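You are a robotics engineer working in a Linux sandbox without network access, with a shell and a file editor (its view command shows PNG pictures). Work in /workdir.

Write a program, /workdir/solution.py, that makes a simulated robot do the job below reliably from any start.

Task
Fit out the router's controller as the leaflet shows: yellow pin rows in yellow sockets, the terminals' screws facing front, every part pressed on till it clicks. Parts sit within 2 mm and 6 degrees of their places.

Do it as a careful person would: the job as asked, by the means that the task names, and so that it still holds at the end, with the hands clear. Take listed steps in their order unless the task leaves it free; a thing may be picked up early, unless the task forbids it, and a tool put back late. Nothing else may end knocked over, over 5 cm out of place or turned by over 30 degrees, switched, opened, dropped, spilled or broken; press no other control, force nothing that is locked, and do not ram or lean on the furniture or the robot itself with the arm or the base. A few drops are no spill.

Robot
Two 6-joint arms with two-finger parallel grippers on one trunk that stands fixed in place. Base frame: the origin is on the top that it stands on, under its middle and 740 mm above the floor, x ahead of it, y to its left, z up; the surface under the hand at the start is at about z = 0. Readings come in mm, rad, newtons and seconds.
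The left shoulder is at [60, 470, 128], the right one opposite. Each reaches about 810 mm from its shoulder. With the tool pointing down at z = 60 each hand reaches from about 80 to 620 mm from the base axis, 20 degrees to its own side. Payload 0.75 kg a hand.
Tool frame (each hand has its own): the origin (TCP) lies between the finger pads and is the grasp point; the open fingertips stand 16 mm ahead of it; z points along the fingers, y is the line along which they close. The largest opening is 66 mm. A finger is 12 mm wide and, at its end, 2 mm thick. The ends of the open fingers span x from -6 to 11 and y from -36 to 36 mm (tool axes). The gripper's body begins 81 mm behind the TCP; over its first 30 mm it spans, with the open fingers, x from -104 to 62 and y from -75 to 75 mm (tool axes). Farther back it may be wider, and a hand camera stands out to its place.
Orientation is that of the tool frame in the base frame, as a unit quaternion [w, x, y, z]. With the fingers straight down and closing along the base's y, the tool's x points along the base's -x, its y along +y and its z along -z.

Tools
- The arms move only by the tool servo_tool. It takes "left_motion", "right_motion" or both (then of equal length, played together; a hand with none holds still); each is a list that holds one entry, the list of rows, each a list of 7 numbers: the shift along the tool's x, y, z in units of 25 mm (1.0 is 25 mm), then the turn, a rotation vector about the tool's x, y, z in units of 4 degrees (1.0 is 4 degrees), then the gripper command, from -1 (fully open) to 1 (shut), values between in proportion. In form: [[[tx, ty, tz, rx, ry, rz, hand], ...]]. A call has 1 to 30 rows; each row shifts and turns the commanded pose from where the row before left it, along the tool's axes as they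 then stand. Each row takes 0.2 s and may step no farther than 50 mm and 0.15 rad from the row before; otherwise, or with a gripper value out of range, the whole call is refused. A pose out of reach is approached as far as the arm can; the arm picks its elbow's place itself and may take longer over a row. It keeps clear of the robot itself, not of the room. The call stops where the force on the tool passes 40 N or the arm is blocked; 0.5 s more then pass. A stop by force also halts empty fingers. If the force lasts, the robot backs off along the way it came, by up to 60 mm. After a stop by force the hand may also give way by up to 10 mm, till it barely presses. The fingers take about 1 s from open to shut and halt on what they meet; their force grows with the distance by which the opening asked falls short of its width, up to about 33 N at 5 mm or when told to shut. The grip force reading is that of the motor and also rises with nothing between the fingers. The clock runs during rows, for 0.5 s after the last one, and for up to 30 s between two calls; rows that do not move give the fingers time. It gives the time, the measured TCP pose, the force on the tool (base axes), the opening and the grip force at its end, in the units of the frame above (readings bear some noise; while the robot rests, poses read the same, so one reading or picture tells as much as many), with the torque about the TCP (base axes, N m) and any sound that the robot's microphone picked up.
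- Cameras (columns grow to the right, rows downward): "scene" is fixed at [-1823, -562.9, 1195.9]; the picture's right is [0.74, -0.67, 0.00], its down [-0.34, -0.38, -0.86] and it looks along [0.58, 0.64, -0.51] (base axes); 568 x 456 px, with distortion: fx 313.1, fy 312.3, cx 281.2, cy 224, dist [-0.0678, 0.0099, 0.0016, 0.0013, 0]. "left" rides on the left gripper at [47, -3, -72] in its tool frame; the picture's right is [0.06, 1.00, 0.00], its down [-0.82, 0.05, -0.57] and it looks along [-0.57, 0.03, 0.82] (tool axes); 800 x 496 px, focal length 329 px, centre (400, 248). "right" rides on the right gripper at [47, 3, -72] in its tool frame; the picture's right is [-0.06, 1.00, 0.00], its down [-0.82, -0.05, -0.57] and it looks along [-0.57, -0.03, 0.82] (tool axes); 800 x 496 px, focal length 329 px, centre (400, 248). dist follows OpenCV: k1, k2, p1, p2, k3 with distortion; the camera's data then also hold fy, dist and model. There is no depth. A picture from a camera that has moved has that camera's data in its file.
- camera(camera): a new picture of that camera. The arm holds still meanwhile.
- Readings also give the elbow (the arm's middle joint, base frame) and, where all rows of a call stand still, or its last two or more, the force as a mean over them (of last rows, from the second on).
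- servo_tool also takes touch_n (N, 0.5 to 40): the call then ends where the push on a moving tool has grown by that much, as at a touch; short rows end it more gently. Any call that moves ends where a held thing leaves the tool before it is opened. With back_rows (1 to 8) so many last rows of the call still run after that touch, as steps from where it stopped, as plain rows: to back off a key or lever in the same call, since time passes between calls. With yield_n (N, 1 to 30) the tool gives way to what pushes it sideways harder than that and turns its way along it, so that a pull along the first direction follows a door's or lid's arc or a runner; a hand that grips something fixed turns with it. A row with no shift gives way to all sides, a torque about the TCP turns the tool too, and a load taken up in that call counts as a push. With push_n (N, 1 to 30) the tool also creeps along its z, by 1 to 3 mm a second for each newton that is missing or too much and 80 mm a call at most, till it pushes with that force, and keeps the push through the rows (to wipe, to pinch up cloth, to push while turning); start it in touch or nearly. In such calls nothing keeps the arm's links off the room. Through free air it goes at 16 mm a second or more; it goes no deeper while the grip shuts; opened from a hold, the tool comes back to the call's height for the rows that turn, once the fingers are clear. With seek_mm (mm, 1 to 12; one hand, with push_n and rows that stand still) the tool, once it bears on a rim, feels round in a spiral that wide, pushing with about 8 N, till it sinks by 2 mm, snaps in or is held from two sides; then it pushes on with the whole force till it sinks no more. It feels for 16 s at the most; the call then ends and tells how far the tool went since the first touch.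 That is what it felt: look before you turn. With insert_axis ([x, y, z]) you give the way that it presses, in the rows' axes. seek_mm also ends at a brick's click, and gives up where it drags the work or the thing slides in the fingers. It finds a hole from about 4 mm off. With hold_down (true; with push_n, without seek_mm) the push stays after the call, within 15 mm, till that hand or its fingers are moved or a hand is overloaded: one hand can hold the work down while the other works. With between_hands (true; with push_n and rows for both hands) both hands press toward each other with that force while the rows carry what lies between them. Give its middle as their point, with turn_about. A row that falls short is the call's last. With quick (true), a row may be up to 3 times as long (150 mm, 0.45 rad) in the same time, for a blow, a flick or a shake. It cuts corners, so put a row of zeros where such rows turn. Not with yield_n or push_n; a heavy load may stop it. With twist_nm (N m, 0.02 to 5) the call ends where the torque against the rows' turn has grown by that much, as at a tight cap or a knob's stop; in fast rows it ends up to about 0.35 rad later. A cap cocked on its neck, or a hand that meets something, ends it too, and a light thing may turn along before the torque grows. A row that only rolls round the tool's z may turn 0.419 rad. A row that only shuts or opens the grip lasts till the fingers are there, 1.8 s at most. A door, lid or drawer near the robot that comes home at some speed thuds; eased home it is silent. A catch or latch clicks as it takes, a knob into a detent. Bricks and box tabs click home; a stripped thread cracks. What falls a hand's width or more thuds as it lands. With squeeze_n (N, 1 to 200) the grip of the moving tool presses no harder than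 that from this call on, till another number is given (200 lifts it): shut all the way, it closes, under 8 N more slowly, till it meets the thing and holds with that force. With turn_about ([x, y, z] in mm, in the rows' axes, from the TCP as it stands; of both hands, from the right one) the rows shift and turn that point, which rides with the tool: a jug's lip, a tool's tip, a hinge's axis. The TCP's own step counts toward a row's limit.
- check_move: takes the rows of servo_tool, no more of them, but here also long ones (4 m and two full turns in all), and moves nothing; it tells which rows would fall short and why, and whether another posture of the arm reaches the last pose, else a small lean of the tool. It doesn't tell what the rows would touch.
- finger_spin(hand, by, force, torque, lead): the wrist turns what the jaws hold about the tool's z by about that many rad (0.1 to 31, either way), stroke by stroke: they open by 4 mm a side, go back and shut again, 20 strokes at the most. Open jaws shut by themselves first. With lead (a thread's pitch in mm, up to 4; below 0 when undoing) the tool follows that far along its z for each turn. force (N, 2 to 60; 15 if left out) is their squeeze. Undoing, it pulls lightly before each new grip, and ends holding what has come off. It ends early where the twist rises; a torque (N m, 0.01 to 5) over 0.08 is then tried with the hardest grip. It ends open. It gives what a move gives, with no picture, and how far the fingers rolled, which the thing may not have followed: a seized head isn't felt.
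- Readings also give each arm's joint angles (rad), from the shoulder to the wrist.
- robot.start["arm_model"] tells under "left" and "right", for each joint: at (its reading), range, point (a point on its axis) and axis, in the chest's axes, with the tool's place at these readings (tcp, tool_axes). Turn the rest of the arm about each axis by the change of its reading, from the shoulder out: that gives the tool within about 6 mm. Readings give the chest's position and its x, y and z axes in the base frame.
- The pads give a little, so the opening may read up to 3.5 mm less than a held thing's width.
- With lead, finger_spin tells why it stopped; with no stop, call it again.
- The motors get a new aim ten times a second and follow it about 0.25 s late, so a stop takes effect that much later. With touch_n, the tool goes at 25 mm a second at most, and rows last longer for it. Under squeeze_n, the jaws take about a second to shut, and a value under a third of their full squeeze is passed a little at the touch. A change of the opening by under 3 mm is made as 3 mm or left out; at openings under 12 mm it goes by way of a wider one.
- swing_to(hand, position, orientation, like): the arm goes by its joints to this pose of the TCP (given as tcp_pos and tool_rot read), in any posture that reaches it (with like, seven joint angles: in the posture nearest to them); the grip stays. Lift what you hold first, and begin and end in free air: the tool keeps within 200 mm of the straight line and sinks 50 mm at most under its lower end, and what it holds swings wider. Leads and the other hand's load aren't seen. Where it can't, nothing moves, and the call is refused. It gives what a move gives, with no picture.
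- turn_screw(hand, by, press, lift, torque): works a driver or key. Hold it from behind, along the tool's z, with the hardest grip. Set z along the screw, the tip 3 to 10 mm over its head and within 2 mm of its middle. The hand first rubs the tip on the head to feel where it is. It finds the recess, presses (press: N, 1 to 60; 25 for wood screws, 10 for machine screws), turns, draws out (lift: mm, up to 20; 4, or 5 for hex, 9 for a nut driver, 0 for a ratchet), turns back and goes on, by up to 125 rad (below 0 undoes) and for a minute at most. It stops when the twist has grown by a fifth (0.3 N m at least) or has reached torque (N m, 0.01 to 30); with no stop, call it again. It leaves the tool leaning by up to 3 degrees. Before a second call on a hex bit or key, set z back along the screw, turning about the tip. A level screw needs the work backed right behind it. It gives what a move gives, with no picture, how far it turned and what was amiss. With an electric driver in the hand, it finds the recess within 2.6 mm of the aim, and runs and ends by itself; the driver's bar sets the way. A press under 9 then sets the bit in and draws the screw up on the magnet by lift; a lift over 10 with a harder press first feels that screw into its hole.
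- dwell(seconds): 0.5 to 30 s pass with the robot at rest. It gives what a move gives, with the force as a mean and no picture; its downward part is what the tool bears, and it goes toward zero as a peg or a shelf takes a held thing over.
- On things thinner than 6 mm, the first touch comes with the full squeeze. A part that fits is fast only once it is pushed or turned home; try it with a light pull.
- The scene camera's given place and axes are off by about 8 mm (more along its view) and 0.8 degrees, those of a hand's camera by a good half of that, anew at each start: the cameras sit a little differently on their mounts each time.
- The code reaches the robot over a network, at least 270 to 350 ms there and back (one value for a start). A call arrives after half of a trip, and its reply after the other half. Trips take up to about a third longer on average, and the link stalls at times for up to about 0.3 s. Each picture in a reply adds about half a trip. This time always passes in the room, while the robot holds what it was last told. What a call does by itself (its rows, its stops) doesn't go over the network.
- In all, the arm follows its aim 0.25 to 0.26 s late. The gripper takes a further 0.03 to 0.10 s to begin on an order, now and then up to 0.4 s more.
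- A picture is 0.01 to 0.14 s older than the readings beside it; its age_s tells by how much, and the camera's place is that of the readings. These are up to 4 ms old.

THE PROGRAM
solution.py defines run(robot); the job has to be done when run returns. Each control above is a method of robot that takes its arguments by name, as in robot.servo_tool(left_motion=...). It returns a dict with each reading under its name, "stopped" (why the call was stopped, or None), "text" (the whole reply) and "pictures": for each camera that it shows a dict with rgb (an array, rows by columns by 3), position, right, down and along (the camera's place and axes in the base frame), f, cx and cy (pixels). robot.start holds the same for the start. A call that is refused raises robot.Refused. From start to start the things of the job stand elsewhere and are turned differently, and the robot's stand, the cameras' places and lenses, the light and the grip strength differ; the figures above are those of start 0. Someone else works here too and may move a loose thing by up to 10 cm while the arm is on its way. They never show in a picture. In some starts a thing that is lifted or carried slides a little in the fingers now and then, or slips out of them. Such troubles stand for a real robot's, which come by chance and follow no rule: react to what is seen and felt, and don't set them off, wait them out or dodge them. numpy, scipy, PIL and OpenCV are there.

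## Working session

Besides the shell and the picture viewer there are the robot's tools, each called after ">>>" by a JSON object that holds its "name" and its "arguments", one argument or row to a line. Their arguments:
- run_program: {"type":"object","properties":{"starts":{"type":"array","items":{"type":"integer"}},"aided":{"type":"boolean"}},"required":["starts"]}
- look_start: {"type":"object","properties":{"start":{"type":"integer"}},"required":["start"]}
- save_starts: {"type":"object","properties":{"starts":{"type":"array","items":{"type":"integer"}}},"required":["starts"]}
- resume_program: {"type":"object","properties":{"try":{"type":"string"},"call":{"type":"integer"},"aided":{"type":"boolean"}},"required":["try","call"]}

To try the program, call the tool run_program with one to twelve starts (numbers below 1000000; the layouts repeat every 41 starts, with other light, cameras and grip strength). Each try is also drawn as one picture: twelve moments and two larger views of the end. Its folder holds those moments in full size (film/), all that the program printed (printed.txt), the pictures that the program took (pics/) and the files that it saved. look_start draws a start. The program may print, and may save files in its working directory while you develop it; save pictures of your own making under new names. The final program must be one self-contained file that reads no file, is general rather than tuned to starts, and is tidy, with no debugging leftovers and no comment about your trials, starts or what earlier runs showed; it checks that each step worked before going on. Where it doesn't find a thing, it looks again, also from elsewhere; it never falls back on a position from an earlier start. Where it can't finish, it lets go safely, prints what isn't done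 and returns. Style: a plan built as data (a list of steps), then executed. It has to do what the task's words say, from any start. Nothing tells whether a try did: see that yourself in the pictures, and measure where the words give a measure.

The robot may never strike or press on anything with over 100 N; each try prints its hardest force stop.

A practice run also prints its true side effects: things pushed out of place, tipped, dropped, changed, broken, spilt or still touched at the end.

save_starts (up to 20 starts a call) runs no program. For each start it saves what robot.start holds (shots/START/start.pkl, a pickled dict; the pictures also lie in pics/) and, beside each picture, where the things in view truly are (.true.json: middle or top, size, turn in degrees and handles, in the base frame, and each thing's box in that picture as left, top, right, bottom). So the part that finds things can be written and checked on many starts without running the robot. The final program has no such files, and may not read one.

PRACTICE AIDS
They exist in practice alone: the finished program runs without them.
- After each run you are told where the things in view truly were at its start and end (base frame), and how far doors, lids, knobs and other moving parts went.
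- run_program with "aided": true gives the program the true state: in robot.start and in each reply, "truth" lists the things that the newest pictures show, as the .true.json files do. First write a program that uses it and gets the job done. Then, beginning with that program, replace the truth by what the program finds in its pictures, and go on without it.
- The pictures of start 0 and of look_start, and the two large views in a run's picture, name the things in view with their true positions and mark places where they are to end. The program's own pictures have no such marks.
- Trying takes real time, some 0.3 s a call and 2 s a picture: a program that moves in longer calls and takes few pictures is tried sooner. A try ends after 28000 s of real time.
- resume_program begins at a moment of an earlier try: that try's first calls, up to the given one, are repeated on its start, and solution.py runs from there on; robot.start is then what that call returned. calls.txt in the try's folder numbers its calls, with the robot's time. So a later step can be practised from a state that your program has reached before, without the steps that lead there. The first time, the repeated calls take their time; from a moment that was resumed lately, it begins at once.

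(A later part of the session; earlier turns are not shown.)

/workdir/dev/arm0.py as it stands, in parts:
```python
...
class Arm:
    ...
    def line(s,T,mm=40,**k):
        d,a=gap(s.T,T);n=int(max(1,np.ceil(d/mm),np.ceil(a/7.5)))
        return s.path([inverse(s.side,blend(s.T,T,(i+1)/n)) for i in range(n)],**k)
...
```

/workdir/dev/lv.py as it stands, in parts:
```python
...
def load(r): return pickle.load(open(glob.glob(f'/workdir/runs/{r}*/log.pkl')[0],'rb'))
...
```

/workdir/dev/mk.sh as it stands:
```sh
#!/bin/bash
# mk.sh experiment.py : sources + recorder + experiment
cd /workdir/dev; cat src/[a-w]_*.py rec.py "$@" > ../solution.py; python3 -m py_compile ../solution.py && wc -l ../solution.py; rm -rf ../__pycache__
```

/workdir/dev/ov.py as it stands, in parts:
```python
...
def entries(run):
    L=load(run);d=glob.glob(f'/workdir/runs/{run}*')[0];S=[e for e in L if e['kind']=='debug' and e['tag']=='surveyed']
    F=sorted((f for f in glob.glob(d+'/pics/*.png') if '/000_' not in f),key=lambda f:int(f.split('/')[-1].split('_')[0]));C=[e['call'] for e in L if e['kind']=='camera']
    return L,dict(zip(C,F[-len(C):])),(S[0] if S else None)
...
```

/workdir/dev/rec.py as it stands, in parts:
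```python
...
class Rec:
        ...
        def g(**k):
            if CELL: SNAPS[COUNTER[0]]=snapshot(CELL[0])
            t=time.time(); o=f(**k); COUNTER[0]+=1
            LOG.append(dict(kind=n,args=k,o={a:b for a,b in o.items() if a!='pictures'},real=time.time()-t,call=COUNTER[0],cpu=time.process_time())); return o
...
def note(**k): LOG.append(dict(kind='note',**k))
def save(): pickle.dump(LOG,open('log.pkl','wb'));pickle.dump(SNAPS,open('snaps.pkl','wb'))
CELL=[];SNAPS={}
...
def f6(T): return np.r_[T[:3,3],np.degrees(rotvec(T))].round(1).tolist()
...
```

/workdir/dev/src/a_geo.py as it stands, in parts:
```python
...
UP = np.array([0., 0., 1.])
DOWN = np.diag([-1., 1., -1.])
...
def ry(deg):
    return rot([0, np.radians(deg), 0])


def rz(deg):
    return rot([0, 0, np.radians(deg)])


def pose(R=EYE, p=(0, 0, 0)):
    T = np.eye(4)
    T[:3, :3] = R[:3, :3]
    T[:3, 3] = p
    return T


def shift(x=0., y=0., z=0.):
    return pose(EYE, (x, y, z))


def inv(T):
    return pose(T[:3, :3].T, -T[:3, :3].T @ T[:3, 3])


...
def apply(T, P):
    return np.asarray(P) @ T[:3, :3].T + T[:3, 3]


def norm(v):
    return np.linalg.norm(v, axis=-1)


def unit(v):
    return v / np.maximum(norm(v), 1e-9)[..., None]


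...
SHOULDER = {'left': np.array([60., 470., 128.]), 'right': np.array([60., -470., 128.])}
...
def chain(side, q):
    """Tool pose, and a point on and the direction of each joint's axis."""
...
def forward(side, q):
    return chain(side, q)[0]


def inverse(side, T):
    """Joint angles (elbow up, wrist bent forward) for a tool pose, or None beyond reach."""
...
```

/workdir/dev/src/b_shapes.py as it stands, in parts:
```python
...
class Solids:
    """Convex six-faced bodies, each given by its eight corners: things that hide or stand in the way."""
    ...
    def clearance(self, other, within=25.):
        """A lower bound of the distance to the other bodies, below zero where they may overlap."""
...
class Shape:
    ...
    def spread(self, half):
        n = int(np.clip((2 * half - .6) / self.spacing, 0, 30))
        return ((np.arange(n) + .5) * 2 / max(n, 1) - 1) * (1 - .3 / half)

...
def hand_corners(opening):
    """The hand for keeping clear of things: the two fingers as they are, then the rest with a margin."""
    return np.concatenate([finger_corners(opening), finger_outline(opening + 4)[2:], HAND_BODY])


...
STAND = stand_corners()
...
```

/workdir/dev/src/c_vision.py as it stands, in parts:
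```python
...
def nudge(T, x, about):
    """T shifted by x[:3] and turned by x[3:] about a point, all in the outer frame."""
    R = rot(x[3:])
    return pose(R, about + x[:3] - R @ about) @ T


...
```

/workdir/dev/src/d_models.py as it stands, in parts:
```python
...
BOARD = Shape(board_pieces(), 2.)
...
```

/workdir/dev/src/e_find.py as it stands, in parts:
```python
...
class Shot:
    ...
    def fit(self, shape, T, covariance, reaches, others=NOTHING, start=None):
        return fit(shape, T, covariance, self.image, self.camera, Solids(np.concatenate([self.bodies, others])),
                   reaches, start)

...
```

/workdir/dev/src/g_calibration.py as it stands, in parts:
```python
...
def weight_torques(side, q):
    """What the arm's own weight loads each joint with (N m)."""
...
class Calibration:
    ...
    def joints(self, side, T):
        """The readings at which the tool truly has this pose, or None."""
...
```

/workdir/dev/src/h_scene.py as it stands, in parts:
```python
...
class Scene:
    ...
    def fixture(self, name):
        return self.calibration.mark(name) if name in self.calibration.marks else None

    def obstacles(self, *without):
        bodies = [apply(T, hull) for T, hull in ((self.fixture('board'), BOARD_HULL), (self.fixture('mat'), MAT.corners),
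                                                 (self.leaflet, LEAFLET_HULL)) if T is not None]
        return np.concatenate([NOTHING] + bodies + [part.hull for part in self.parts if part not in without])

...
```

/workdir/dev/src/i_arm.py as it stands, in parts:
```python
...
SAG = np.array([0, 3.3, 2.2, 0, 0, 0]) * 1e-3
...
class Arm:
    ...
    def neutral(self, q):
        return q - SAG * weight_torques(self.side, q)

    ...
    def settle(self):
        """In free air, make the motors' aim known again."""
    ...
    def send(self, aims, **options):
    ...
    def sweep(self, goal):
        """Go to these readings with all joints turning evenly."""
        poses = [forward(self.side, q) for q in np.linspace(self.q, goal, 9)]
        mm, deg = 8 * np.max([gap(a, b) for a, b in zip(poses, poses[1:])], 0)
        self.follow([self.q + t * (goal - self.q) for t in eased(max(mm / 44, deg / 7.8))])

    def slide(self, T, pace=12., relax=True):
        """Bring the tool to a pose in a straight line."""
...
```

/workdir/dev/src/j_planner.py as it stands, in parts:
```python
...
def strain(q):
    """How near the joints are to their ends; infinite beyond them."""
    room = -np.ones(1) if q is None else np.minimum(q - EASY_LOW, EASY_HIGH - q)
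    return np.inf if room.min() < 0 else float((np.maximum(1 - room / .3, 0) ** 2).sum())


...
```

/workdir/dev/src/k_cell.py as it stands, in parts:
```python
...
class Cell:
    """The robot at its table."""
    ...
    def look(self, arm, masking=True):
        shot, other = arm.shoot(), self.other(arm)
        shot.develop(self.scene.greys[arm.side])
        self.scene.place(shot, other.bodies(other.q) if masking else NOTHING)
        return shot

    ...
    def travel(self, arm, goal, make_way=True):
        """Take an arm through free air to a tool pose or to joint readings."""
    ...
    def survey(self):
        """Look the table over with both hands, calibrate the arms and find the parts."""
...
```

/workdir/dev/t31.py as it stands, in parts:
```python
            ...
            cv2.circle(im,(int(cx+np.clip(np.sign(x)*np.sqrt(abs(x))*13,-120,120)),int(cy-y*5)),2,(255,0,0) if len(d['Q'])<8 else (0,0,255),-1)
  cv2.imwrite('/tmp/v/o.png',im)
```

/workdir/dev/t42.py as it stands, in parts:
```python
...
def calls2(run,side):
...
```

```bash
cd /workdir/dev; cat > e6.py <<'E'
KP=np.array([43,265,227,10,37,10.])
def run(robot):
    robot=Rec(robot);cell=Cell(robot);sc=cell.scene;pl=cell.planner;CELL.append(cell);cal=sc.calibration
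    try:
        cell.survey();B=sc.fixture('board');room=Solids(np.concatenate([STAND,sc.obstacles()]))
        for side,tilt in (('left',0),('right',0),('right',25)):
            arm=cell.arms[side];C=[]
            for x in range(120,480,20):
              for y in range(-300,301,20):
                for yaw in range(0,360,45):
                    T=pose(rz(yaw)@ry(tilt)@DOWN,(x,y,16))
                    if strain(cal.joints(side,T))<.1 and Solids(apply(T,hand_corners(30))).clearance(room)>14: C.append((norm(apply(T,[-70,0,0])[:2]-B[:2,3]),T))
            T=min(C,key=lambda c:c[0])[1];arm.width=0;cell.travel(arm,shift(z=35)@T);arm.slide(shift(z=-3)@T,5,False);q0=arm.q.copy()
            tool,p,ax=chain(side,q0);J=np.cross(ax,apply(tool,[4,0,16])-p)/1e3
            for F in ([0,0,-5],[0,0,-10],[0,0,-15],[0,0,-20],[0,0,-25],[0,0,-30],[0,0,-20],[4,0,-20],[-4,0,-20],[0,4,-20],[0,-4,-20],[0,0,-20],[0,0,-10],[0,0,0]):
                a0=arm.aim;aim=arm.neutral(q0)+J@F/KP;o=arm.send([a0+(aim-a0)*t for t in (.33,.67,1,1,1,1)]);note(tag='push',side=side,aim=aim,q=arm.q,q0=q0,F=F,o=o['text'],w=np.r_[o[side+'_force'],o[side+'_moment']],mean=o.get(side+'_mean force'))
                txt=''
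                if F[2] in(-5,-30):
                    shot=cell.look(arm);b,_,e=shot.fit(BOARD,B,spread(5,2),(12,9,7,5,3,2,2),np.concatenate([p.hull for p in sc.parts]));txt=str(f6(B@inv(b)@shot.tool@inv(pose(T,(0,0,0)))))+f' {e:.2f}'
                print(side[0],F,o.get(side+'_mean force'),o[side+'_moment'],((arm.q-q0)*1e3).round().tolist(),f6(arm.tool@inv(pose(T,(0,0,0)))),txt)
            arm.slide(shift(z=35)@T)
    except Trouble as e: print('TROUBLE',e)
    finally: save();print('\n'*3+' '*1500)
E
./mk.sh e6.py
```

```text
1713 ../solution.py
```

>>> {"name": "run_program", "arguments": {
  "starts": [1,3]
}}

```text
start 1: the program ran to its end; ended at 183 s after 74 calls; force stops 1, the hardest at 46 N; side effects: none; picture: runs/014_start1/film.png
truly, at the start (base frame, mm): stepper driver middle [318.0, 17.0, 7.0], turned 100.0 degrees; processor module middle [324.0, 157.0, 18.0], turned -39.0 degrees; fuse middle [299.0, 301.0, 2.0], turned 44.0 degrees; motor terminal middle [322.0, 105.0, 21.0], turned -117.0 degrees; cover middle [97.0, -255.0, 8.0], turned 147.0 degrees; fan middle [319.0, -274.0, 14.0], turned -85.0 degrees; speed knob middle [400.0, -179.0, 9.0], turned -1.0 degrees; controller leaflet middle [550.0, -163.0, 133.0], turned -86.0 degrees
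truly, at the end (base frame, mm): relay middle [140.0, -16.0, 8.0], turned 28.0 degrees; cover middle [97.0, -255.0, 8.0], turned 147.0 degrees; controller leaflet middle [550.0, -163.0, 133.0], turned -86.0 degrees
1.1] 
r [0, 0, -10] [-3.6, -5.32, 9.46] [0.1, -0.05, 0.01] [3.0, -7.0, 11.0, -2.0, 4.0, -7.0] [178.7, -103.9, 16.4, -0.7, 0.2, 0.7] 
r [0, 0, 0] [-2.07, -5.37, -1.36] [0.18, -0.02, -0.04] [2.0, -6.0, 6.0, 5.0, 2.0, -4.0] [178.5, -101.7, 17.4, -0.2, 0.3, 0.2] 
r [0, 0, -5] [-2.01, 4.38, 7.95] [-0.06, 0.31, -0.03] [5.0, -2.0, 1.0, -7.0, -2.0, -6.0] [159.4, -101.2, 16.2, 0.2, -0.2, 0.9] [159.4, -101.2, 16.2, 0.2, -0.2, 0.9] 0.00
r [0, 0, -10] [-3.53, 10.5, 14.25] [-0.05, 0.48, -0.07] [14.0, -7.0, 2.0, -27.0, -11.0, -1.0] [159.6, -101.1, 16.3, 0.2, -1.4, 1.7] 
r [0, 0, -15] [-7.69, 11.85, 17.94] [0.0, 0.53, -0.13] [23.0, -12.0, 4.0, -44.0, -18.0, -3.0] [159.1, -101.3, 16.3, 0.3, -2.4, 2.8] 
r [0, 0, -20] [-14.39, 9.68, 24.25] [0.21, 0.61, -0.22] [32.0, -15.0, 4.0, -62.0, -22.0, -1.0] [158.9, -101.3, 16.3, 0.3, -3.4, 3.8] 
r [0, 0, -25] [-16.5, 13.8, 31.79] [0.1, 0.77, -0.17] [42.0, -19.0, 5.0, -82.0, -27.0, -5.0] [158.7, -101.3, 16.4, 0.4, -4.4, 5.1] 
TROUBLE the right arm was held up

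start 3: the program ran to its end; ended at 199 s after 75 calls; force stops 1, the hardest at 44 N; side effects: none; picture: runs/014_start3/film.png
truly, at the start (base frame, mm): stepper driver middle [435.0, 281.0, 11.0], turned 23.0 degrees; processor module middle [345.0, 264.0, 18.0], turned 5.0 degrees; relay middle [417.0, 310.0, 8.0], turned -107.0 degrees; fuse middle [318.0, 354.0, 2.0], turned 91.0 degrees; motor terminal middle [254.0, 245.0, 21.0], turned -123.0 degrees; motor terminal middle [310.0, 208.0, 21.0], turned -85.0 degrees; motor terminal middle [268.0, 198.0, 21.0], turned -89.0 degrees; cover middle [184.0, -283.0, 8.0], turned -137.0 degrees; fan middle [364.0, -118.0, 14.0], turned 148.0 degrees; speed knob middle [319.0, -379.0, 9.0], turned -51.0 degrees; controller leaflet middle [528.0, 5.0, 133.0], turned -89.0 degrees
truly, at the end (base frame, mm): stepper driver middle [160.0, 77.0, 11.0], turned -26.0 degrees; power terminal middle [218.0, 176.0, 21.0], turned -80.0 degrees; cover middle [184.0, -283.0, 8.0], turned -137.0 degrees; fan middle [364.0, -118.0, 14.0], turned 148.0 degrees; controller leaflet middle [528.0, 5.0, 133.0], turned -89.0 degrees
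, 0.7, -0.1] 
r [0, 0, -10] [1.11, 3.07, 8.87] [-0.14, 0.12, -0.04] [2.0, -1.0, 0.0, 14.0, 8.0, 0.0] [356.6, 2.1, 20.0, 0.4, 0.7, -0.2] 
r [0, 0, 0] [-3.51, -5.07, -0.74] [-0.11, 0.12, -0.02] [3.0, -0.0, -4.0, -2.0, 6.0, 0.0] [359.2, 2.2, 21.1, 0.2, -0.2, 0.1] 
r [0, 0, -5] [-1.78, 2.46, 7.48] [-0.12, 0.29, 0.01] [8.0, -1.0, -2.0, -18.0, -3.0, 2.0] [159.5, -18.4, 19.5, 0.1, -0.9, 1.0] [158.5, -21.2, 18.9, 0.1, -0.6, 0.9] 0.74
r [0, 0, -10] [-7.73, -2.14, 11.38] [0.17, 0.26, -0.13] [16.0, -3.0, -7.0, -38.0, -1.0, 2.0] [159.3, -18.3, 20.0, -0.0, -1.9, 2.0] 
r [0, 0, -15] [-9.64, 5.19, 16.49] [0.07, 0.43, -0.08] [26.0, -5.0, -7.0, -63.0, -6.0, 2.0] [159.0, -18.2, 19.6, -0.1, -3.2, 3.1] 
r [0, 0, -20] [-10.53, 10.51, 22.95] [0.01, 0.62, -0.08] [36.0, -9.0, -6.0, -84.0, -13.0, 2.0] [158.7, -18.2, 19.7, -0.0, -4.5, 4.1] 
r [0, 0, -25] [-14.26, 9.54, 31.65] [-0.07, 0.8, -0.17] [44.0, -12.0, -5.0, -101.0, -17.0, 3.0] [158.3, -18.0, 19.7, -0.0, -5.5, 4.9] 
TROUBLE the right arm was held up
```

```bash
cd /workdir; grep -E "^[lr] " runs/014_start1/printed.txt | head -28| cut -c1-170; grep -E "^[lr] " runs/014_start3/printed.txt | head -14| cut -c1-170; cd dev; python3 - <<'E'
from ov import *
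for r in ('014_start1','014_start3','013_start0'):
    L,d,S=entries(r)
    for s,t in S['terms'].items(): print(r,s,t[6:12]*1e3)
E
```

```text
l [0, 0, -5] [1.94, -9.61, 5.32] [0.24, 0.0, -0.01] [1.0, -0.0, 0.0, -1.0, -0.0, -0.0] [180.1, -80.9, 19.7, -0.5, 0.0, 0.2] [178.0, -79.9, 18.3, -0.9, -0.1, 0.3] 0.70
l [0, 0, -10] [0.97, -2.74, 6.9] [-0.13, 0.06, 0.0] [1.0, -1.0, 3.0, -2.0, -2.0, 0.0] [179.7, -80.8, 19.6, -0.6, 0.0, 0.2] 
l [0, 0, -15] [2.05, -8.75, 14.41] [0.19, 0.01, 0.02] [0.0, -2.0, 4.0, -2.0, -2.0, 0.0] [179.6, -80.8, 19.6, -0.6, 0.0, 0.2] 
l [0, 0, -20] [2.75, -10.17, 16.98] [0.16, 0.04, -0.02] [1.0, -2.0, 4.0, -2.0, -2.0, 0.0] [179.7, -80.7, 19.6, -0.6, 0.0, 0.2] 
l [0, 0, -25] [2.04, -8.04, 20.06] [-0.1, 0.1, 0.04] [0.0, -6.0, 11.0, -2.0, -9.0, 0.0] [179.6, -80.7, 19.7, -0.8, 0.0, 0.2] 
l [0, 0, -30] [0.6, -0.27, 20.16] [-0.45, -0.18, -0.01] [0.0, -5.0, 8.0, -1.0, -7.0, -1.0] [179.6, -80.8, 19.8, -0.7, -0.0, 0.2] [177.9, -79.5, 18.3, -1.2, -0.1, 0.3] 0.6
l [0, 0, -20] [3.93, -14.6, 17.62] [0.15, 0.11, 0.0] [0.0, -10.0, 19.0, -2.0, -17.0, 0.0] [179.6, -80.6, 19.7, -1.0, -0.0, 0.2] 
l [4, 0, -20] [-14.78, -4.8, 17.17] [-0.38, 0.61, 0.07] [-2.0, -9.0, 16.0, 25.0, -14.0, -2.0] [183.1, -79.7, 20.0, -0.6, -1.5, -0.2] 
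l [-4, 0, -20] [14.26, 9.66, 16.36] [-0.22, -0.54, -0.02] [6.0, -3.0, 6.0, -33.0, 4.0, 0.0] [176.5, -79.8, 19.8, -0.5, 1.8, 0.8] 
l [0, 4, -20] [-1.67, -15.97, 14.94] [-0.58, 0.07, 0.01] [-6.0, -2.0, 4.0, -6.0, 6.0, 2.0] [174.9, -80.0, 19.8, -0.2, 0.4, -0.3] 
l [0, -4, -20] [1.87, 4.09, 22.1] [0.51, -0.05, -0.06] [-6.0, -6.0, 12.0, -6.0, -1.0, 0.0] [174.9, -79.8, 19.7, -0.3, 0.3, -0.2] 
l [0, 0, -20] [-2.27, 5.41, 15.01] [-0.28, 0.05, 0.06] [-6.0, -8.0, 15.0, -6.0, -4.0, 0.0] [174.9, -79.7, 19.7, -0.4, 0.3, -0.1] 
l [0, 0, -10] [-4.58, 16.29, 4.23] [-0.24, 0.04, 0.03] [-6.0, -3.0, 5.0, -6.0, 5.0, 0.0] [174.9, -80.0, 19.7, -0.2, 0.4, -0.2] 
l [0, 0, 0] [0.97, -6.27, 0.13] [0.23, 0.11, 0.03] [-4.0, -3.0, 6.0, -3.0, -2.0, 0.0] [176.9, -80.9, 19.7, -0.5, 0.1, -0.1] 
r [0, 0, -5] [-1.91, -1.55, 2.6] [0.22, -0.12, 0.02] [-0.0, -1.0, 1.0, 3.0, -0.0, -3.0] [180.5, -100.5, 16.5, -0.1, 0.2, 0.1] [177.6, -99.1, 19.0, 0.1, 0.7, 0.7] 0.74
r [0, 0, -10] [0.21, 3.72, 8.9] [-0.21, 0.0, 0.02] [0.0, -0.0, 0.0, 0.0, 0.0, -7.0] [180.7, -100.3, 16.3, -0.2, 0.1, 0.5] 
r [0, 0, -15] [1.45, 7.99, 14.75] [-0.13, 0.13, -0.04] [1.0, -1.0, 1.0, -3.0, -1.0, -4.0] [180.7, -100.3, 16.3, -0.2, -0.1, 0.5] 
r [0, 0, -20] [1.7, 9.54, 17.78] [-0.12, 0.1, -0.02] [3.0, -4.0, 7.0, -7.0, -10.0, 0.0] [180.7, -100.4, 16.2, 0.1, -0.3, 0.4] 
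r [0, 0, -25] [1.73, 10.83, 20.1] [-0.1, 0.09, -0.02] [4.0, -5.0, 8.0, -9.0, -12.0, 2.0] [180.8, -100.4, 16.2, 0.1, -0.5, 0.4] 
r [0, 0, -30] [0.16, 6.6, 21.75] [0.15, 0.01, -0.12] [3.0, -6.0, 10.0, -8.0, -13.0, -1.0] [180.6, -100.7, 16.3, 0.2, -0.4, 0.6] [177.5, -99.2, 19.0, 0.4, 0.1, 1.2] 0.75
r [0, 0, -20] [-0.62, 2.11, 10.72] [0.37, -0.18, 0.04] [4.0, -5.0, 8.0, -10.0, -12.0, 2.0] [180.7, -100.4, 16.2, 0.1, -0.5, 0.5] 
r [4, 0, -20] [-15.29, 6.48, 18.03] [0.2, 0.63, -0.13] [5.0, -5.0, 7.0, -31.0, -10.0, 3.0] [183.4, -101.4, 16.7, -0.2, -1.4, 1.2] 
r [-4, 0, -20] [15.05, 2.94, 14.35] [-0.06, -0.41, 0.14] [-1.0, -5.0, 9.0, 21.0, -3.0, -4.0] [177.3, -101.5, 16.1, 0.1, 1.0, -0.5] 
r [0, 4, -20] [-0.25, -8.73, 20.18] [-0.29, 0.08, -0.06] [1.0, -5.0, 9.0, 17.0, -3.0, 0.0] [177.1, -101.4, 16.2, -0.0, 0.8, -0.4] 
r [0, -4, -20] [-4.87, 12.55, 13.48] [0.56, 0.01, -0.04] [8.0, -6.0, 10.0, -12.0, 4.0, -2.0] [178.4, -103.4, 16.4, -0.7, -0.3, 1.0] 
r [0, 0, -20] [-3.09, -1.96, 17.75] [0.07, -0.08, 0.1] [7.0, -6.0, 11.0, -12.0, 4.0, -4.0] [178.7, -103.9, 16.3, -0.8, -0.3, 1.1] 
r [0, 0, -10] [-3.6, -5.32, 9.46] [0.1, -0.05, 0.01] [3.0, -7.0, 11.0, -2.0, 4.0, -7.0] [178.7, -103.9, 16.4, -0.7, 0.2, 0.7] 
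r [0, 0, 0] [-2.07, -5.37, -1.36] [0.18, -0.02, -0.04] [2.0, -6.0, 6.0, 5.0, 2.0, -4.0] [178.5, -101.7, 17.4, -0.2, 0.3, 0.2] 
l [0, 0, -5] [-7.6, 12.34, -0.77] [-0.15, -0.05, -0.03] [-2.0, -3.0, 6.0, 4.0, -2.0, -4.0] [360.0, 1.1, 20.7, -0.1, -0.5, 0.3] [360.3, 2.7, 18.3, 0.1, -0.1, 0.3] 0.62
l [0, 0, -10] [4.94, -6.71, 9.78] [0.19, 0.04, -0.01] [-0.0, -3.0, 5.0, -0.0, -1.0, 0.0] [360.5, 1.4, 20.8, -0.1, -0.3, 0.2] 
l [0, 0, -15] [6.87, -9.88, 14.52] [0.2, 0.15, 0.0] [-0.0, -4.0, 8.0, -0.0, -4.0, 0.0] [360.4, 1.3, 20.8, -0.2, -0.4, 0.2] 
l [0, 0, -20] [-2.21, 4.36, 12.67] [-0.28, -0.17, 0.02] [-0.0, -4.0, 8.0, -0.0, -4.0, 0.0] [360.4, 1.3, 20.8, -0.2, -0.4, 0.2] 
l [0, 0, -25] [10.24, -15.8, 20.78] [0.18, 0.04, -0.07] [-0.0, -9.0, 16.0, -0.0, -12.0, 0.0] [360.4, 1.4, 20.8, -0.5, -0.5, 0.2] 
l [0, 0, -30] [7.57, -11.12, 23.59] [0.08, 0.0, -0.06] [-2.0, -12.0, 23.0, 2.0, -20.0, -3.0] [360.0, 0.9, 20.5, -0.6, -0.7, 0.3] [360.4, 2.6, 18.4, -0.5, -0.5, 0.4] 0.64
l [0, 0, -20] [7.01, -10.38, 16.39] [0.14, 0.04, -0.06] [1.0, -10.0, 18.0, -2.0, -13.0, 0.0] [360.4, 1.5, 20.8, -0.5, -0.4, 0.3] 
l [4, 0, -20] [-16.94, 1.66, 14.08] [-0.28, 0.29, 0.08] [-2.0, -5.0, 9.0, 20.0, -4.0, 1.0] [362.7, 2.8, 20.8, 0.4, -1.3, -0.2] 
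l [-4, 0, -20] [18.88, -2.51, 15.79] [-0.08, -0.72, -0.01] [7.0, -6.0, 12.0, -28.0, 1.0, 0.0] [358.3, 2.0, 20.9, -0.7, 1.1, 1.0] 
l [0, 4, -20] [3.81, -23.81, 16.06] [-0.23, 0.24, 0.04] [-3.0, -9.0, 18.0, 5.0, 1.0, 0.0] [358.3, 3.4, 20.6, 0.4, -0.3, -0.0] 
l [0, -4, -20] [-1.63, 20.44, 19.49] [0.64, -0.16, 0.07] [1.0, -6.0, 12.0, -7.0, 6.0, -7.0] [358.3, 3.3, 20.7, 0.1, 0.3, 0.8] 
l [0, 0, -20] [0.26, -0.56, 18.42] [0.18, -0.1, 0.12] [2.0, -7.0, 15.0, -9.0, 3.0, -4.0] [358.4, 3.2, 20.6, -0.0, 0.4, 0.7] 
l [0, 0, -10] [-4.22, 6.55, 8.55] [0.0, -0.01, 0.11] [-0.0, -5.0, 10.0, -4.0, 8.0, 0.0] [358.4, 3.3, 20.6, 0.3, 0.2, 0.3] 
l [0, 0, 0] [-4.37, 7.53, -1.0] [0.1, 0.11, -0.04] [-0.0, -5.0, 0.0, -0.0, 5.0, 0.0] [360.5, 0.9, 23.6, -0.2, -0.4, 0.2] 
014_start1 left [ 0.    1.3  -0.17 15.59 23.06  0.02]
014_start1 right [ 0.   -1.07 -1.06 24.87 26.05 -0.04]
014_start3 left [ 0.   -0.23 -0.39 15.15 18.36  0.05]
014_start3 right [ 0.   -0.12 -0.1  22.21 21.6   0.05]
013_start0 left [ 0.   -0.38 -0.4  19.99 25.34  0.03]
013_start0 right [ 0.    0.04 -0.01 25.76 26.95  0.01]
```

```bash
cd /workdir/dev; export OMP_NUM_THREADS=1 OPENBLAS_NUM_THREADS=1; cat > t43.py <<'E'
from dv import *
from scipy.optimize import least_squares
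D=[]
for r in ('014_start1','014_start3'):
    for e in load(r):
        if e['kind']=='note' and e.get('tag')=='push':
            q=e['q'];tool,p,ax=chain(e['side'],q);J=np.cross(ax,apply(tool,[4,0,16])-p)/1e3
            D.append((J,e['aim']-q+SAG*weight_torques(e['side'],q),-np.array(e['mean']),e['F'],tool[2,2],e['w'],ax))
sig=np.array([2.5,11,6,2.5,3,3])*1e-3
def res(c,show=False):
    R=[]
    for J,E,Fr,F,tz,w,ax in D:
        A=np.r_[J*c[:,None]/sig[:,None],np.diag(1/np.array([8,8,3.]))];b=np.r_[E/sig,Fr/[8,8,3]];f=np.linalg.lstsq(A,b,rcond=None)[0];R.append(A@f-b)
        if show and tz>-.95 or show and F[0]: print(F,Fr,f,((J@f*c-E)*1e3).round(),(E*1e3).round())
    return np.concatenate(R)
s=least_squares(lambda x:res(np.exp(x)),np.log(1/np.array([43,265,227,10,37,10.])));print(1/np.exp(s.x),np.sqrt(np.diag(np.linalg.inv(s.jac.T@s.jac+1e-6*np.eye(6)))),s.fun.reshape(-1,9).std(0));res(np.exp(s.x),True)
E
python3 t43.py
```

```text
[145.78 211.32 292.32  52.88  73.21  35.96] [0.08 0.04 0.05 0.07 0.15 0.73] [0.98 0.53 1.08 0.88 0.19 0.8  0.41 0.8  0.41]
[4, 0, -20] [ 14.78   4.8  -17.17] [ 13.5    5.19 -15.92] [ 2. -7. 10. -1. -1. -1.] [53. 51.  8. 57.  8.  2.]
[-4, 0, -20] [-14.26  -9.66 -16.36] [-13.83  -2.9  -17.54] [ 3.  1. -4. -3.  0. -0.] [-57.  46.  21. -52.  -0.  -0.]
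[4, 0, -20] [ 15.29  -6.48 -18.03] [ 14.    -4.4  -17.64] [ 1. -2.  3. -1. -0.  2.] [-39.  33.  11. -48.  -1.  -3.]
[-4, 0, -20] [-15.05  -2.94 -14.35] [-11.79   1.06 -15.58] [-5. -5.  3.  4.  0. -4.] [35. 34. 14. 31.  7.  4.]
[0, 0, -5] [ 2.01 -4.38 -7.95] [  1.91  -3.09 -10.75] [-3. 11.  5.  2.  1. -3.] [ -4.   8.   4. -29.  -7.   3.]
[0, 0, -10] [  3.53 -10.5  -14.25] [  4.74  -5.59 -13.8 ] [-1.  4.  7.  1. -0. -2.] [-14.  21.   6. -44.  -7.   1.]
[0, 0, -15] [  7.69 -11.85 -17.94] [  7.91  -7.94 -18.09] [-1.  1.  9.  1. -0. -4.] [-23.  33.   8. -63.  -9.   3.]
[0, 0, -20] [ 14.39  -9.68 -24.25] [ 11.04  -9.43 -23.28] [-1. -0.  8.  1. -1. -2.] [-32.  43.  12. -79. -13.   1.]
[0, 0, -25] [ 16.5  -13.8  -31.79] [ 14.1  -10.81 -29.08] [ 0. -0.  8. -0. -1. -6.] [-42.  53.  16. -96. -17.   5.]
[4, 0, -20] [ 16.94  -1.66 -14.08] [ 11.58   4.22 -15.61] [-0. -6. -1.  0. -0.  1.] [46. 46. 14. 46. -7. -1.]
[-4, 0, -20] [-18.88   2.51 -15.79] [-13.02  -3.5  -16.09] [ 2. -5.  3. -2.  0.  0.] [-51.  49.  17. -48.  12.   0.]
[4, 0, -20] [  9.87 -10.81 -19.71] [ 14.11  -1.96 -20.09] [ -5.  12. -16.   4.   1.   0.] [-44.  37.  30. -53. -19.  -0.]
[-4, 0, -20] [-13.62   6.29 -16.24] [-12.23   5.06 -17.66] [ -2.   5. -10.   2.   1.  -1.] [51. 43. 30. 51.  5.  1.]
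[0, 0, -5] [ 1.78 -2.46 -7.48] [ 2.27 -1.1  -7.51] [-0.  6. -1.  0.  0.  2.] [ -7.  10.   7. -20.  -6.  -2.]
[0, 0, -10] [  7.73   2.14 -11.38] [  5.24  -0.97 -12.62] [-0.  7. -8.  0.  1.  2.] [-16.  19.  16. -35. -14.  -2.]
[0, 0, -15] [  9.64  -5.19 -16.49] [  7.87  -1.74 -16.01] [  2.   3. -11.  -1.   0.   2.] [-26.  30.  22. -47. -17.  -2.]
[0, 0, -20] [ 10.53 -10.51 -22.95] [ 10.34  -3.35 -21.23] [ 2.  2. -9. -2.  0.  1.] [-36.  43.  25. -62. -18.  -2.]
[0, 0, -25] [ 14.26  -9.54 -31.65] [ 12.84  -4.89 -29.18] [ 2.  8. -7. -2. -0.  2.] [-44.  54.  30. -81. -21.  -3.]
```

```bash
cd /workdir/dev; export OMP_NUM_THREADS=1 OPENBLAS_NUM_THREADS=1; cat > t44.py <<'E'
from t42 import *
import os
R=[]
for run in sorted(os.listdir('../runs')):
    if run[:3] not in('011','012','013','014'): continue
    for side in SHOULDER:
        try: D=calls2(run,side)
        except Exception as e: print(run,e);continue
        for d in D:
            Q=d['Q']
            if len(Q)<5 or np.abs(Q[-2]-Q[-3]).max()>1e-4 or np.abs(Q[-1]-Q[-2]).max()<1e-3: continue
            if d['o'][side+'_tcp_pos'][2]<25: continue
            lead=(Q[-2]+SAG*d['g']-d['q'])*1e3;sg=np.sign(Q[-2]-Q[-1]);mv=(d['q']-d['q0'])*1e3;want=(Q[-1]+SAG*d['g']-d['q0'])*1e3
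            R.append((run+side,lead,sg,mv,d['g'],want,(Q[-3]-Q[-4])*1e3))
names=np.array([r[0] for r in R]);lead,sg,mv,g,want,last=(np.array([r[i] for r in R]) for i in range(1,7));print(len(R))
for j in range(6):
  for nm,lo,hi in (('tiny',.5,3),('small',3,12),('mid',12,80),('big',80,9999)):
    m=(np.abs(want[:,j])>lo)&(np.abs(want[:,j])<hi)&(sg[:,j]==np.sign(want[:,j]))
    if m.sum()<8: continue
    y=lead[m,j];s=sg[m,j];A=np.c_[s,s*np.abs(g[m,j]),g[m,j],np.ones(m.sum())] if j in(1,2,3,4) else np.c_[s,np.ones(m.sum())]
    c=np.linalg.lstsq(A,y,rcond=None)[0];r=y-A@c
    grp=np.array([a+str(b) for a,b in zip(names[m],s)]);r2=np.concatenate([(r[grp==k]-r[grp==k].mean())*np.sqrt((grp==k).sum()/((grp==k).sum()-1)) for k in set(grp) if (grp==k).sum()>1] or [[0]])
    print(j,nm,m.sum(),'mean',(y*s).mean().round(1),'sd',(y*s).std().round(2),'fit',c,'res',r.std().round(2),'within run',r2.std().round(2))
E
python3 t44.py
```

```text
687
0 tiny 178 mean 3.2 sd 1.49 fit [3.19 0.02] res 1.49 within run 1.18
0 small 147 mean 3.5 sd 1.7 fit [ 3.48 -0.01] res 1.7 within run 1.35
0 mid 74 mean 2.9 sd 1.29 fit [ 2.88 -0.22] res 1.27 within run 1.21
0 big 211 mean 3.0 sd 2.51 fit [ 3.03 -0.18] res 2.51 within run 2.59
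1 tiny 82 mean 18.6 sd 2.67 fit [13.81  0.6  -0.97  7.7 ] res 2.57 within run 2.11
1 small 198 mean 21.2 sd 4.26 fit [ 1.61  2.62  0.07 -1.46] res 3.53 within run 2.5
1 mid 154 mean 20.7 sd 5.25 fit [ 4.86  2.31 -0.26 -0.54] res 3.61 within run 2.74
1 big 226 mean 16.7 sd 3.34 fit [11.1   1.34 -0.07 -2.68] res 2.84 within run 2.75
2 tiny 58 mean 5.5 sd 4.67 fit [  7.6   -0.62   4.81 -15.15] res 4.56 within run 3.72
2 small 165 mean 10.2 sd 5.86 fit [ 45.86 -10.99  15.35 -49.32] res 5.44 within run 3.46
2 mid 202 mean 10.2 sd 7.74 fit [ -0.64   3.13   5.13 -13.16] res 6.7 within run 4.03
2 big 234 mean 8.0 sd 5.07 fit [ 3.32  1.19 -1.48  8.07] res 3.97 within run 3.92
3 tiny 230 mean 2.3 sd 1.87 fit [ 2.43 -3.53 -3.43  0.1 ] res 1.86 within run 1.64
3 small 207 mean 3.7 sd 2.62 fit [  3.53  -0.87 -16.27  -0.13] res 2.26 within run 2.05
3 mid 95 mean 3.4 sd 2.66 fit [  2.63   9.5  -12.16  -0.02] res 2.13 within run 2.3
3 big 66 mean 3.0 sd 2.55 fit [  3.29  -2.33 -15.82  -0.  ] res 1.79 within run 1.42
4 tiny 81 mean 3.6 sd 3.92 fit [  4.36 -10.65 -13.14  -0.32] res 3.72 within run 3.08
4 small 172 mean 5.9 sd 4.88 fit [  7.17 -31.46 -36.88   0.25] res 4.28 within run 3.14
4 mid 238 mean 4.6 sd 4.62 fit [  5.87 -18.65 -19.39  -1.31] res 3.69 within run 3.17
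4 big 156 mean 4.5 sd 3.33 fit [ 3.82  1.61 -7.43 -1.28] res 2.9 within run 2.94
5 tiny 157 mean 4.0 sd 2.62 fit [3.96 0.02] res 2.62 within run 2.15
5 small 175 mean 5.1 sd 3.08 fit [ 5.06 -0.62] res 3.01 within run 2.66
5 mid 95 mean 4.2 sd 2.98 fit [ 4.08 -0.76] res 2.89 within run 2.66
5 big 214 mean 3.8 sd 3.23 fit [ 3.81 -0.35] res 3.22 within run 3.23
```

```bash
cd /workdir/dev; export OMP_NUM_THREADS=1 OPENBLAS_NUM_THREADS=1; cat > t45.py <<'E'
from t42 import *
run,side,a,b=sys.argv[1],sys.argv[2],int(sys.argv[3]),int(sys.argv[4])
D=[d for d in calls2(run,side) if a<=d['call']<=b];q0=D[0]['q'];f=lambda x:' '.join(f'{v:6.1f}' for v in x*1e3)
for d in D:
    Q=d['Q']+SAG*d['g']-q0;print(d['call'],f'{len(Q)-1:2d}','lead aim',f(Q[-2]),'|aim',f(Q[-1]),'|q',f(d['q']-q0),'|z',d['o'][side+'_tcp_pos'][2])
E
python3 t45.py 013_start5 left 76 122
```

```text
77  9 lead aim   -0.5   20.2   11.7   -1.7   -3.2    1.7 |aim   -0.5   20.2   11.7   -1.7   -3.2    1.7 |q    0.0    0.0    0.0    0.0    0.0    0.0 |z 44.8
79  3 lead aim   -0.5  -39.0   11.7   -1.7   -3.2    1.7 |aim   -0.5  -39.0   11.7   -1.7   -3.2    1.7 |q   -0.1   -6.4   -0.9   -0.1    3.7    0.0 |z 48.6
80  5 lead aim   -0.2  -33.6   16.0   -4.9   -3.6    6.8 |aim    0.2  -15.1    8.4   -1.6    0.2    2.4 |q    0.2  -10.3   -0.7   -1.9    2.5    0.0 |z 50.7
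81  5 lead aim    0.2  -33.6   16.0   -1.3   -3.6    6.8 |aim    0.2  -15.1    8.4   -1.6    0.2    2.4 |q    0.1  -10.2   -6.4   -1.9    7.8    0.0 |z 52.3
83  9 lead aim    0.2   22.0    8.3   -1.6    0.2    2.4 |aim    0.2   22.0    8.3   -1.6    0.2    2.4 |q    0.4    4.0   -6.3   -1.9    7.7    0.0 |z 44.5
85  3 lead aim    0.2  -37.2    8.4   -1.6    0.2    2.4 |aim    0.2  -37.2    8.4   -1.6    0.2    2.4 |q   -0.2  -15.3   -5.3    1.9    7.4    0.0 |z 54.8
86  5 lead aim    0.2  -36.3   20.7   -5.6   -5.6    7.1 |aim   -0.2  -17.8   13.1   -2.3   -1.8    2.7 |q   -1.2  -16.7    5.9    1.6    1.8    0.0 |z 52.3
87  5 lead aim    3.0  -36.3   20.7   -5.6   -5.6    7.1 |aim   -0.2  -17.8   13.1   -2.3   -1.8    2.7 |q   -1.0  -17.0    5.8    1.6    1.8    0.0 |z 52.5
89  9 lead aim   -0.2   22.0   13.1   -2.3   -1.8    2.7 |aim   -0.2   22.0   13.1   -2.3   -1.8    2.7 |q   -1.2   -1.4    6.4    1.5    1.1    0.0 |z 43.8
91  3 lead aim   -0.2  -40.0   13.1   -2.3   -1.8    2.7 |aim   -0.2  -40.0   13.1   -2.3   -1.8    2.7 |q   -1.0  -19.2    6.3   -0.3    1.4    0.0 |z 53.5
92  5 lead aim    4.6  -39.5   25.9   -5.4   -7.6    8.4 |aim    1.4  -21.0   18.3   -2.1   -3.8    4.0 |q   -0.4  -20.2   13.7   -0.2   -2.7    0.0 |z 51.9
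93  5 lead aim    4.6  -39.5   25.9   -5.4   -7.6    8.4 |aim    1.4  -21.0   18.3   -2.1   -3.8    4.0 |q   -0.5  -20.3   13.2   -0.2    0.9    0.0 |z 52.1
95  9 lead aim    1.4   19.9   18.3   -2.1   -3.8    4.0 |aim    1.4   19.9   18.3   -2.1   -3.8    4.0 |q   -1.3    3.8    0.4   -0.5    7.6    0.0 |z 42.7
97  3 lead aim    1.4  -42.9   18.3   -2.1   -3.8    4.0 |aim    1.4  -42.9   18.3   -2.1   -3.8    4.0 |q   -0.4   -4.3  -11.4   -2.1   16.3    0.0 |z 50.6
98  5 lead aim   -4.2  -42.1   31.8   -2.3  -11.7    6.1 |aim   -1.0  -23.6   24.2   -2.4   -7.9    1.7 |q   -1.3  -10.0    9.9   -2.5   -2.1    4.0 |z 47.4
99  5 lead aim   -0.6  -42.1   31.8   -2.3  -11.7   -2.7 |aim   -1.0  -23.6   24.2   -2.4   -7.9    1.7 |q   -1.9  -11.2   11.2    2.0   -1.2   -2.0 |z 47.7
101  9 lead aim   -1.0    4.2   24.2   -2.4   -7.9    1.7 |aim   -1.0    4.2   24.2   -2.4   -7.9    1.7 |q   -1.8  -11.6   13.0    0.1   -3.2   -2.0 |z 47.4
103  3 lead aim   -1.0  -45.8   24.2   -2.4   -7.9    1.7 |aim   -1.0  -45.8   24.2   -2.4   -7.9    1.7 |q   -2.1  -15.2    9.1   -0.0    0.7   -2.0 |z 50.5
104  5 lead aim   -1.3  -37.4   22.1   -6.4   -5.0    4.8 |aim   -2.4  -18.9   14.5   -3.1   -1.2    0.4 |q   -3.0  -16.1    5.3   -0.4    1.4   -2.0 |z 52.1
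105  5 lead aim    0.8  -37.4   22.1   -6.4   -5.0    4.8 |aim   -2.4  -18.9   14.5   -3.1   -1.2    0.4 |q   -3.4  -16.2    3.8    0.2    3.4   -2.0 |z 52.6
107  9 lead aim   -2.4   20.5   14.4   -3.1   -1.2    0.4 |aim   -2.4   20.5   14.4   -3.1   -1.2    0.4 |q   -3.5   -0.1    1.4    0.2    4.5   -2.0 |z 44.5
109  3 lead aim   -2.4  -40.9   14.5   -3.1   -1.2    0.4 |aim   -2.4  -40.9   14.5   -3.1   -1.2    0.4 |q   -3.2   -3.0  -22.0   -2.4   22.0   -2.0 |z 53.0
110  5 lead aim    4.1  -41.7   30.0   -3.1   -9.3    8.0 |aim    0.9  -23.2   22.4   -2.4   -5.5    3.6 |q    0.0  -10.8    4.7   -2.0    4.1    2.0 |z 49.4
111  5 lead aim    4.1  -41.7   30.0   -2.8   -9.3    8.0 |aim    0.9  -23.2   22.4   -2.4   -5.5    3.6 |q   -0.3  -11.6    2.5    1.9    6.3    0.0 |z 50.5
113  9 lead aim    0.9    6.1   22.4   -2.4   -5.5    3.6 |aim    0.9    6.1   22.4   -2.4   -5.5    3.6 |q   -0.5   -4.5    3.0    1.8    6.8    0.0 |z 46.5
115  3 lead aim    0.9  -45.3   22.4   -2.4   -5.5    3.6 |aim    0.9  -45.3   22.4   -2.4   -5.5    3.6 |q   -0.7  -14.5    0.9    1.7    6.2    0.0 |z 52.6
116  5 lead aim    1.3  -39.7   26.8   -4.7   -9.2    6.1 |aim   -0.3  -21.2   19.2   -1.4   -5.4    1.7 |q   -0.8  -15.5    1.6    1.7    6.3    0.0 |z 52.9
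117  5 lead aim    2.9  -39.7   26.8   -4.7   -9.2    6.1 |aim   -0.3  -21.2   19.2   -1.4   -5.4    1.7 |q   -1.1  -15.3   -3.2    1.6   10.4    0.0 |z 54.2
119  9 lead aim   -0.3   14.5   19.2   -1.4   -5.4    1.7 |aim   -0.3   14.5   19.2   -1.4   -5.4    1.7 |q   -1.4    2.0   -1.8    1.5    7.2    0.0 |z 44.3
121  3 lead aim   -0.3  -43.3   19.2   -1.4   -5.4    1.7 |aim   -0.3  -43.3   19.2   -1.4   -5.4    1.7 |q   -1.0   -9.7   -0.7   -0.3    6.2    0.0 |z 50.4
122  5 lead aim    6.3  -44.7   35.9   -5.9  -11.8   10.3 |aim    3.1  -26.2   28.3   -2.6   -8.0    5.9 |q    0.9  -16.3   13.4   -0.4    1.6    2.0 |z 49.9
```

```bash
cd /workdir/dev; cat > e7.py <<'E'
def run(robot):
    robot=Rec(robot);cell=Cell(robot);side='left';arm=cell.arms[side];first=round(robot.start['left_tcp_pos'][0])
    try:
        arm.settle();T0=pose(rz(-90)@DOWN,(60+300,470-250,150));arm.sweep(inverse(side,T0));T=forward(side,arm.aim);T0=T;u=unit(T0[:3,3]*[1,1,0]-SHOULDER[side]*[1,1,0]);v=np.cross(UP,u)
        def go(tag,x,n=2):
            G=nudge(T0,x,T0[:3,3]);a=inverse(side,G);o=arm.send([a]*n);note(tag=tag,x=x,aim=a,q=arm.q,o={k:w for k,w in o.items() if k not in('text','pictures')})
        tri=np.r_[np.arange(0,11),np.arange(9,-11,-1),np.arange(-9,1)]
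        if first==345:
            for t in tri: go('pitch',np.r_[0,0,0,v*np.radians(.3*t)])
            for t in tri: go('z',np.r_[UP*t,0,0,0])
        elif first==384:
            for t in tri: go('radial',np.r_[u*t*.6,0,0,0])
            for t in tri: go('roll',np.r_[0,0,0,u*np.radians(.3*t)])
        else:
            for t in tri: go('tang',np.r_[v*t*.6,0,0,0])
            for t in [2]*5+[0]*5+[-1]*5+[0]*2: go('hold',np.r_[0,0,0,v*np.radians(t)],5)
            for t in [6]*5+[0]*5+[-6]*5: go('holdz',np.r_[UP*t,0,0,0],5)
    except Trouble as e: print('TROUBLE',e)
    finally: save();print('\n'*3+' '*1500)
E
./mk.sh e7.py
```

```text
1709 ../solution.py
```

>>> {"name": "run_program", "arguments": {
  "starts": [0,3,5]
}}

```text
start 0: the program ran to its end; ended at 106 s after 84 calls; force stops 0; side effects: none; picture: runs/015_start0/film.png
truly, at the start (base frame, mm): stepper driver middle [301.0, 189.0, 17.0], turned 155.0 degrees; stepper driver middle [348.0, 289.0, 11.0], turned 14.0 degrees; cover middle [237.0, -287.0, 8.0], turned 105.0 degrees; fan middle [80.0, -313.0, 14.0], turned 92.0 degrees; controller leaflet middle [488.0, -112.0, 133.0], turned -101.0 degrees
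truly, at the end (base frame, mm): stepper driver middle [301.0, 189.0, 17.0], turned 155.0 degrees; stepper driver middle [348.0, 289.0, 11.0], turned 14.0 degrees; cover middle [237.0, -287.0, 8.0], turned 105.0 degrees; fan middle [80.0, -313.0, 14.0], turned 92.0 degrees; controller leaflet middle [488.0, -112.0, 133.0], turned -101.0 degrees

start 3: the program ran to its end; ended at 109 s after 84 calls; force stops 0; side effects: none; picture: runs/015_start3/film.png
truly, at the start (base frame, mm): stepper driver middle [435.0, 281.0, 11.0], turned 23.0 degrees; processor module middle [345.0, 264.0, 18.0], turned 5.0 degrees; relay middle [417.0, 310.0, 8.0], turned -107.0 degrees; fuse middle [318.0, 354.0, 2.0], turned 91.0 degrees; motor terminal middle [254.0, 245.0, 21.0], turned -123.0 degrees; motor terminal middle [310.0, 208.0, 21.0], turned -85.0 degrees; motor terminal middle [268.0, 198.0, 21.0], turned -89.0 degrees; cover middle [184.0, -283.0, 8.0], turned -137.0 degrees; fan middle [364.0, -118.0, 14.0], turned 148.0 degrees; speed knob middle [319.0, -379.0, 9.0], turned -51.0 degrees; controller leaflet middle [528.0, 5.0, 133.0], turned -89.0 degrees
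truly, at the end (base frame, mm): stepper driver middle [435.0, 281.0, 11.0], turned 23.0 degrees; processor module middle [345.0, 264.0, 18.0], turned 5.0 degrees; relay middle [417.0, 310.0, 8.0], turned -107.0 degrees; fuse middle [318.0, 354.0, 2.0], turned 91.0 degrees; motor terminal middle [254.0, 245.0, 21.0], turned -123.0 degrees; motor terminal middle [310.0, 208.0, 21.0], turned -85.0 degrees; motor terminal middle [268.0, 198.0, 21.0], turned -89.0 degrees; cover middle [184.0, -283.0, 8.0], turned -137.0 degrees; fan middle [364.0, -118.0, 14.0], turned 148.0 degrees; speed knob middle [319.0, -379.0, 9.0], turned -51.0 degrees; controller leaflet middle [528.0, 5.0, 133.0], turned -89.0 degrees

start 5: the program ran to its end; ended at 115 s after 75 calls; force stops 0; side effects: none; picture: runs/015_start5/film.png
truly, at the start (base frame, mm): stepper driver middle [364.0, 150.0, 17.0], turned 163.0 degrees; processor module middle [430.0, -107.0, 8.0], turned -72.0 degrees; fuse middle [309.0, -278.0, 2.0], turned 39.0 degrees; motor terminal middle [301.0, 92.0, 21.0], turned -106.0 degrees; motor terminal middle [277.0, 159.0, 21.0], turned -110.0 degrees; motor terminal middle [270.0, 109.0, 21.0], turned -90.0 degrees; power terminal middle [264.0, 10.0, 8.0], turned -145.0 degrees; cover middle [276.0, -411.0, 8.0], turned -132.0 degrees; fan middle [402.0, -247.0, 14.0], turned 14.0 degrees; controller leaflet middle [600.0, -98.0, 133.0], turned -92.0 degrees
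truly, at the end (base frame, mm): stepper driver middle [364.0, 150.0, 17.0], turned 163.0 degrees; processor module middle [430.0, -107.0, 8.0], turned -72.0 degrees; fuse middle [309.0, -278.0, 2.0], turned 39.0 degrees; motor terminal middle [301.0, 92.0, 21.0], turned -106.0 degrees; motor terminal middle [277.0, 159.0, 21.0], turned -110.0 degrees; motor terminal middle [270.0, 109.0, 21.0], turned -90.0 degrees; power terminal middle [264.0, 10.0, 8.0], turned -145.0 degrees; cover middle [276.0, -411.0, 8.0], turned -132.0 degrees; fan middle [402.0, -247.0, 14.0], turned 14.0 degrees; controller leaflet middle [600.0, -98.0, 133.0], turned -92.0 degrees
```

```bash
cd /workdir/dev; export OMP_NUM_THREADS=1 OPENBLAS_NUM_THREADS=1; cat > t46.py <<'E'
from dv import *
N={}
for r in ('015_start0','015_start3','015_start5'):
    for e in load(r):
        if e['kind']=='note': N.setdefault(e['tag'],[]).append(e)
im=np.full((1000,1600,3),255,np.uint8);col=[(0,0,0),(0,0,255),(0,160,0),(255,0,255),(255,0,0),(0,160,200)]
for i,(tag,E) in enumerate(N.items()):
    x0,y0=400*(i%4)+10,250+500*(i//4);q0=E[0]['aim']+SAG*weight_torques('left',E[0]['q'])
    for k in range(-60,61,10): cv2.line(im,(x0,y0-4*k),(x0+380,y0-4*k),(225,225,225))
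    cv2.putText(im,tag,(x0,y0-225),0,.6,(0,0,0),1)
    A=np.array([e['aim']+SAG*weight_torques('left',e['q'])-q0 for e in E])*1e3;Q=np.array([e['q']-q0 for e in E])*1e3
    for j in range(6):
        cv2.polylines(im,[np.c_[x0+9*np.arange(len(E)),y0-4*A[:,j]].astype(np.int32)],False,col[j],1)
        for k in range(len(E)): cv2.circle(im,(x0+9*k,int(y0-4*Q[k,j])),3,col[j],-1)
cv2.imwrite('/tmp/v/o.png',im)
E
python3 t46.py
```

```text
(no output)
```

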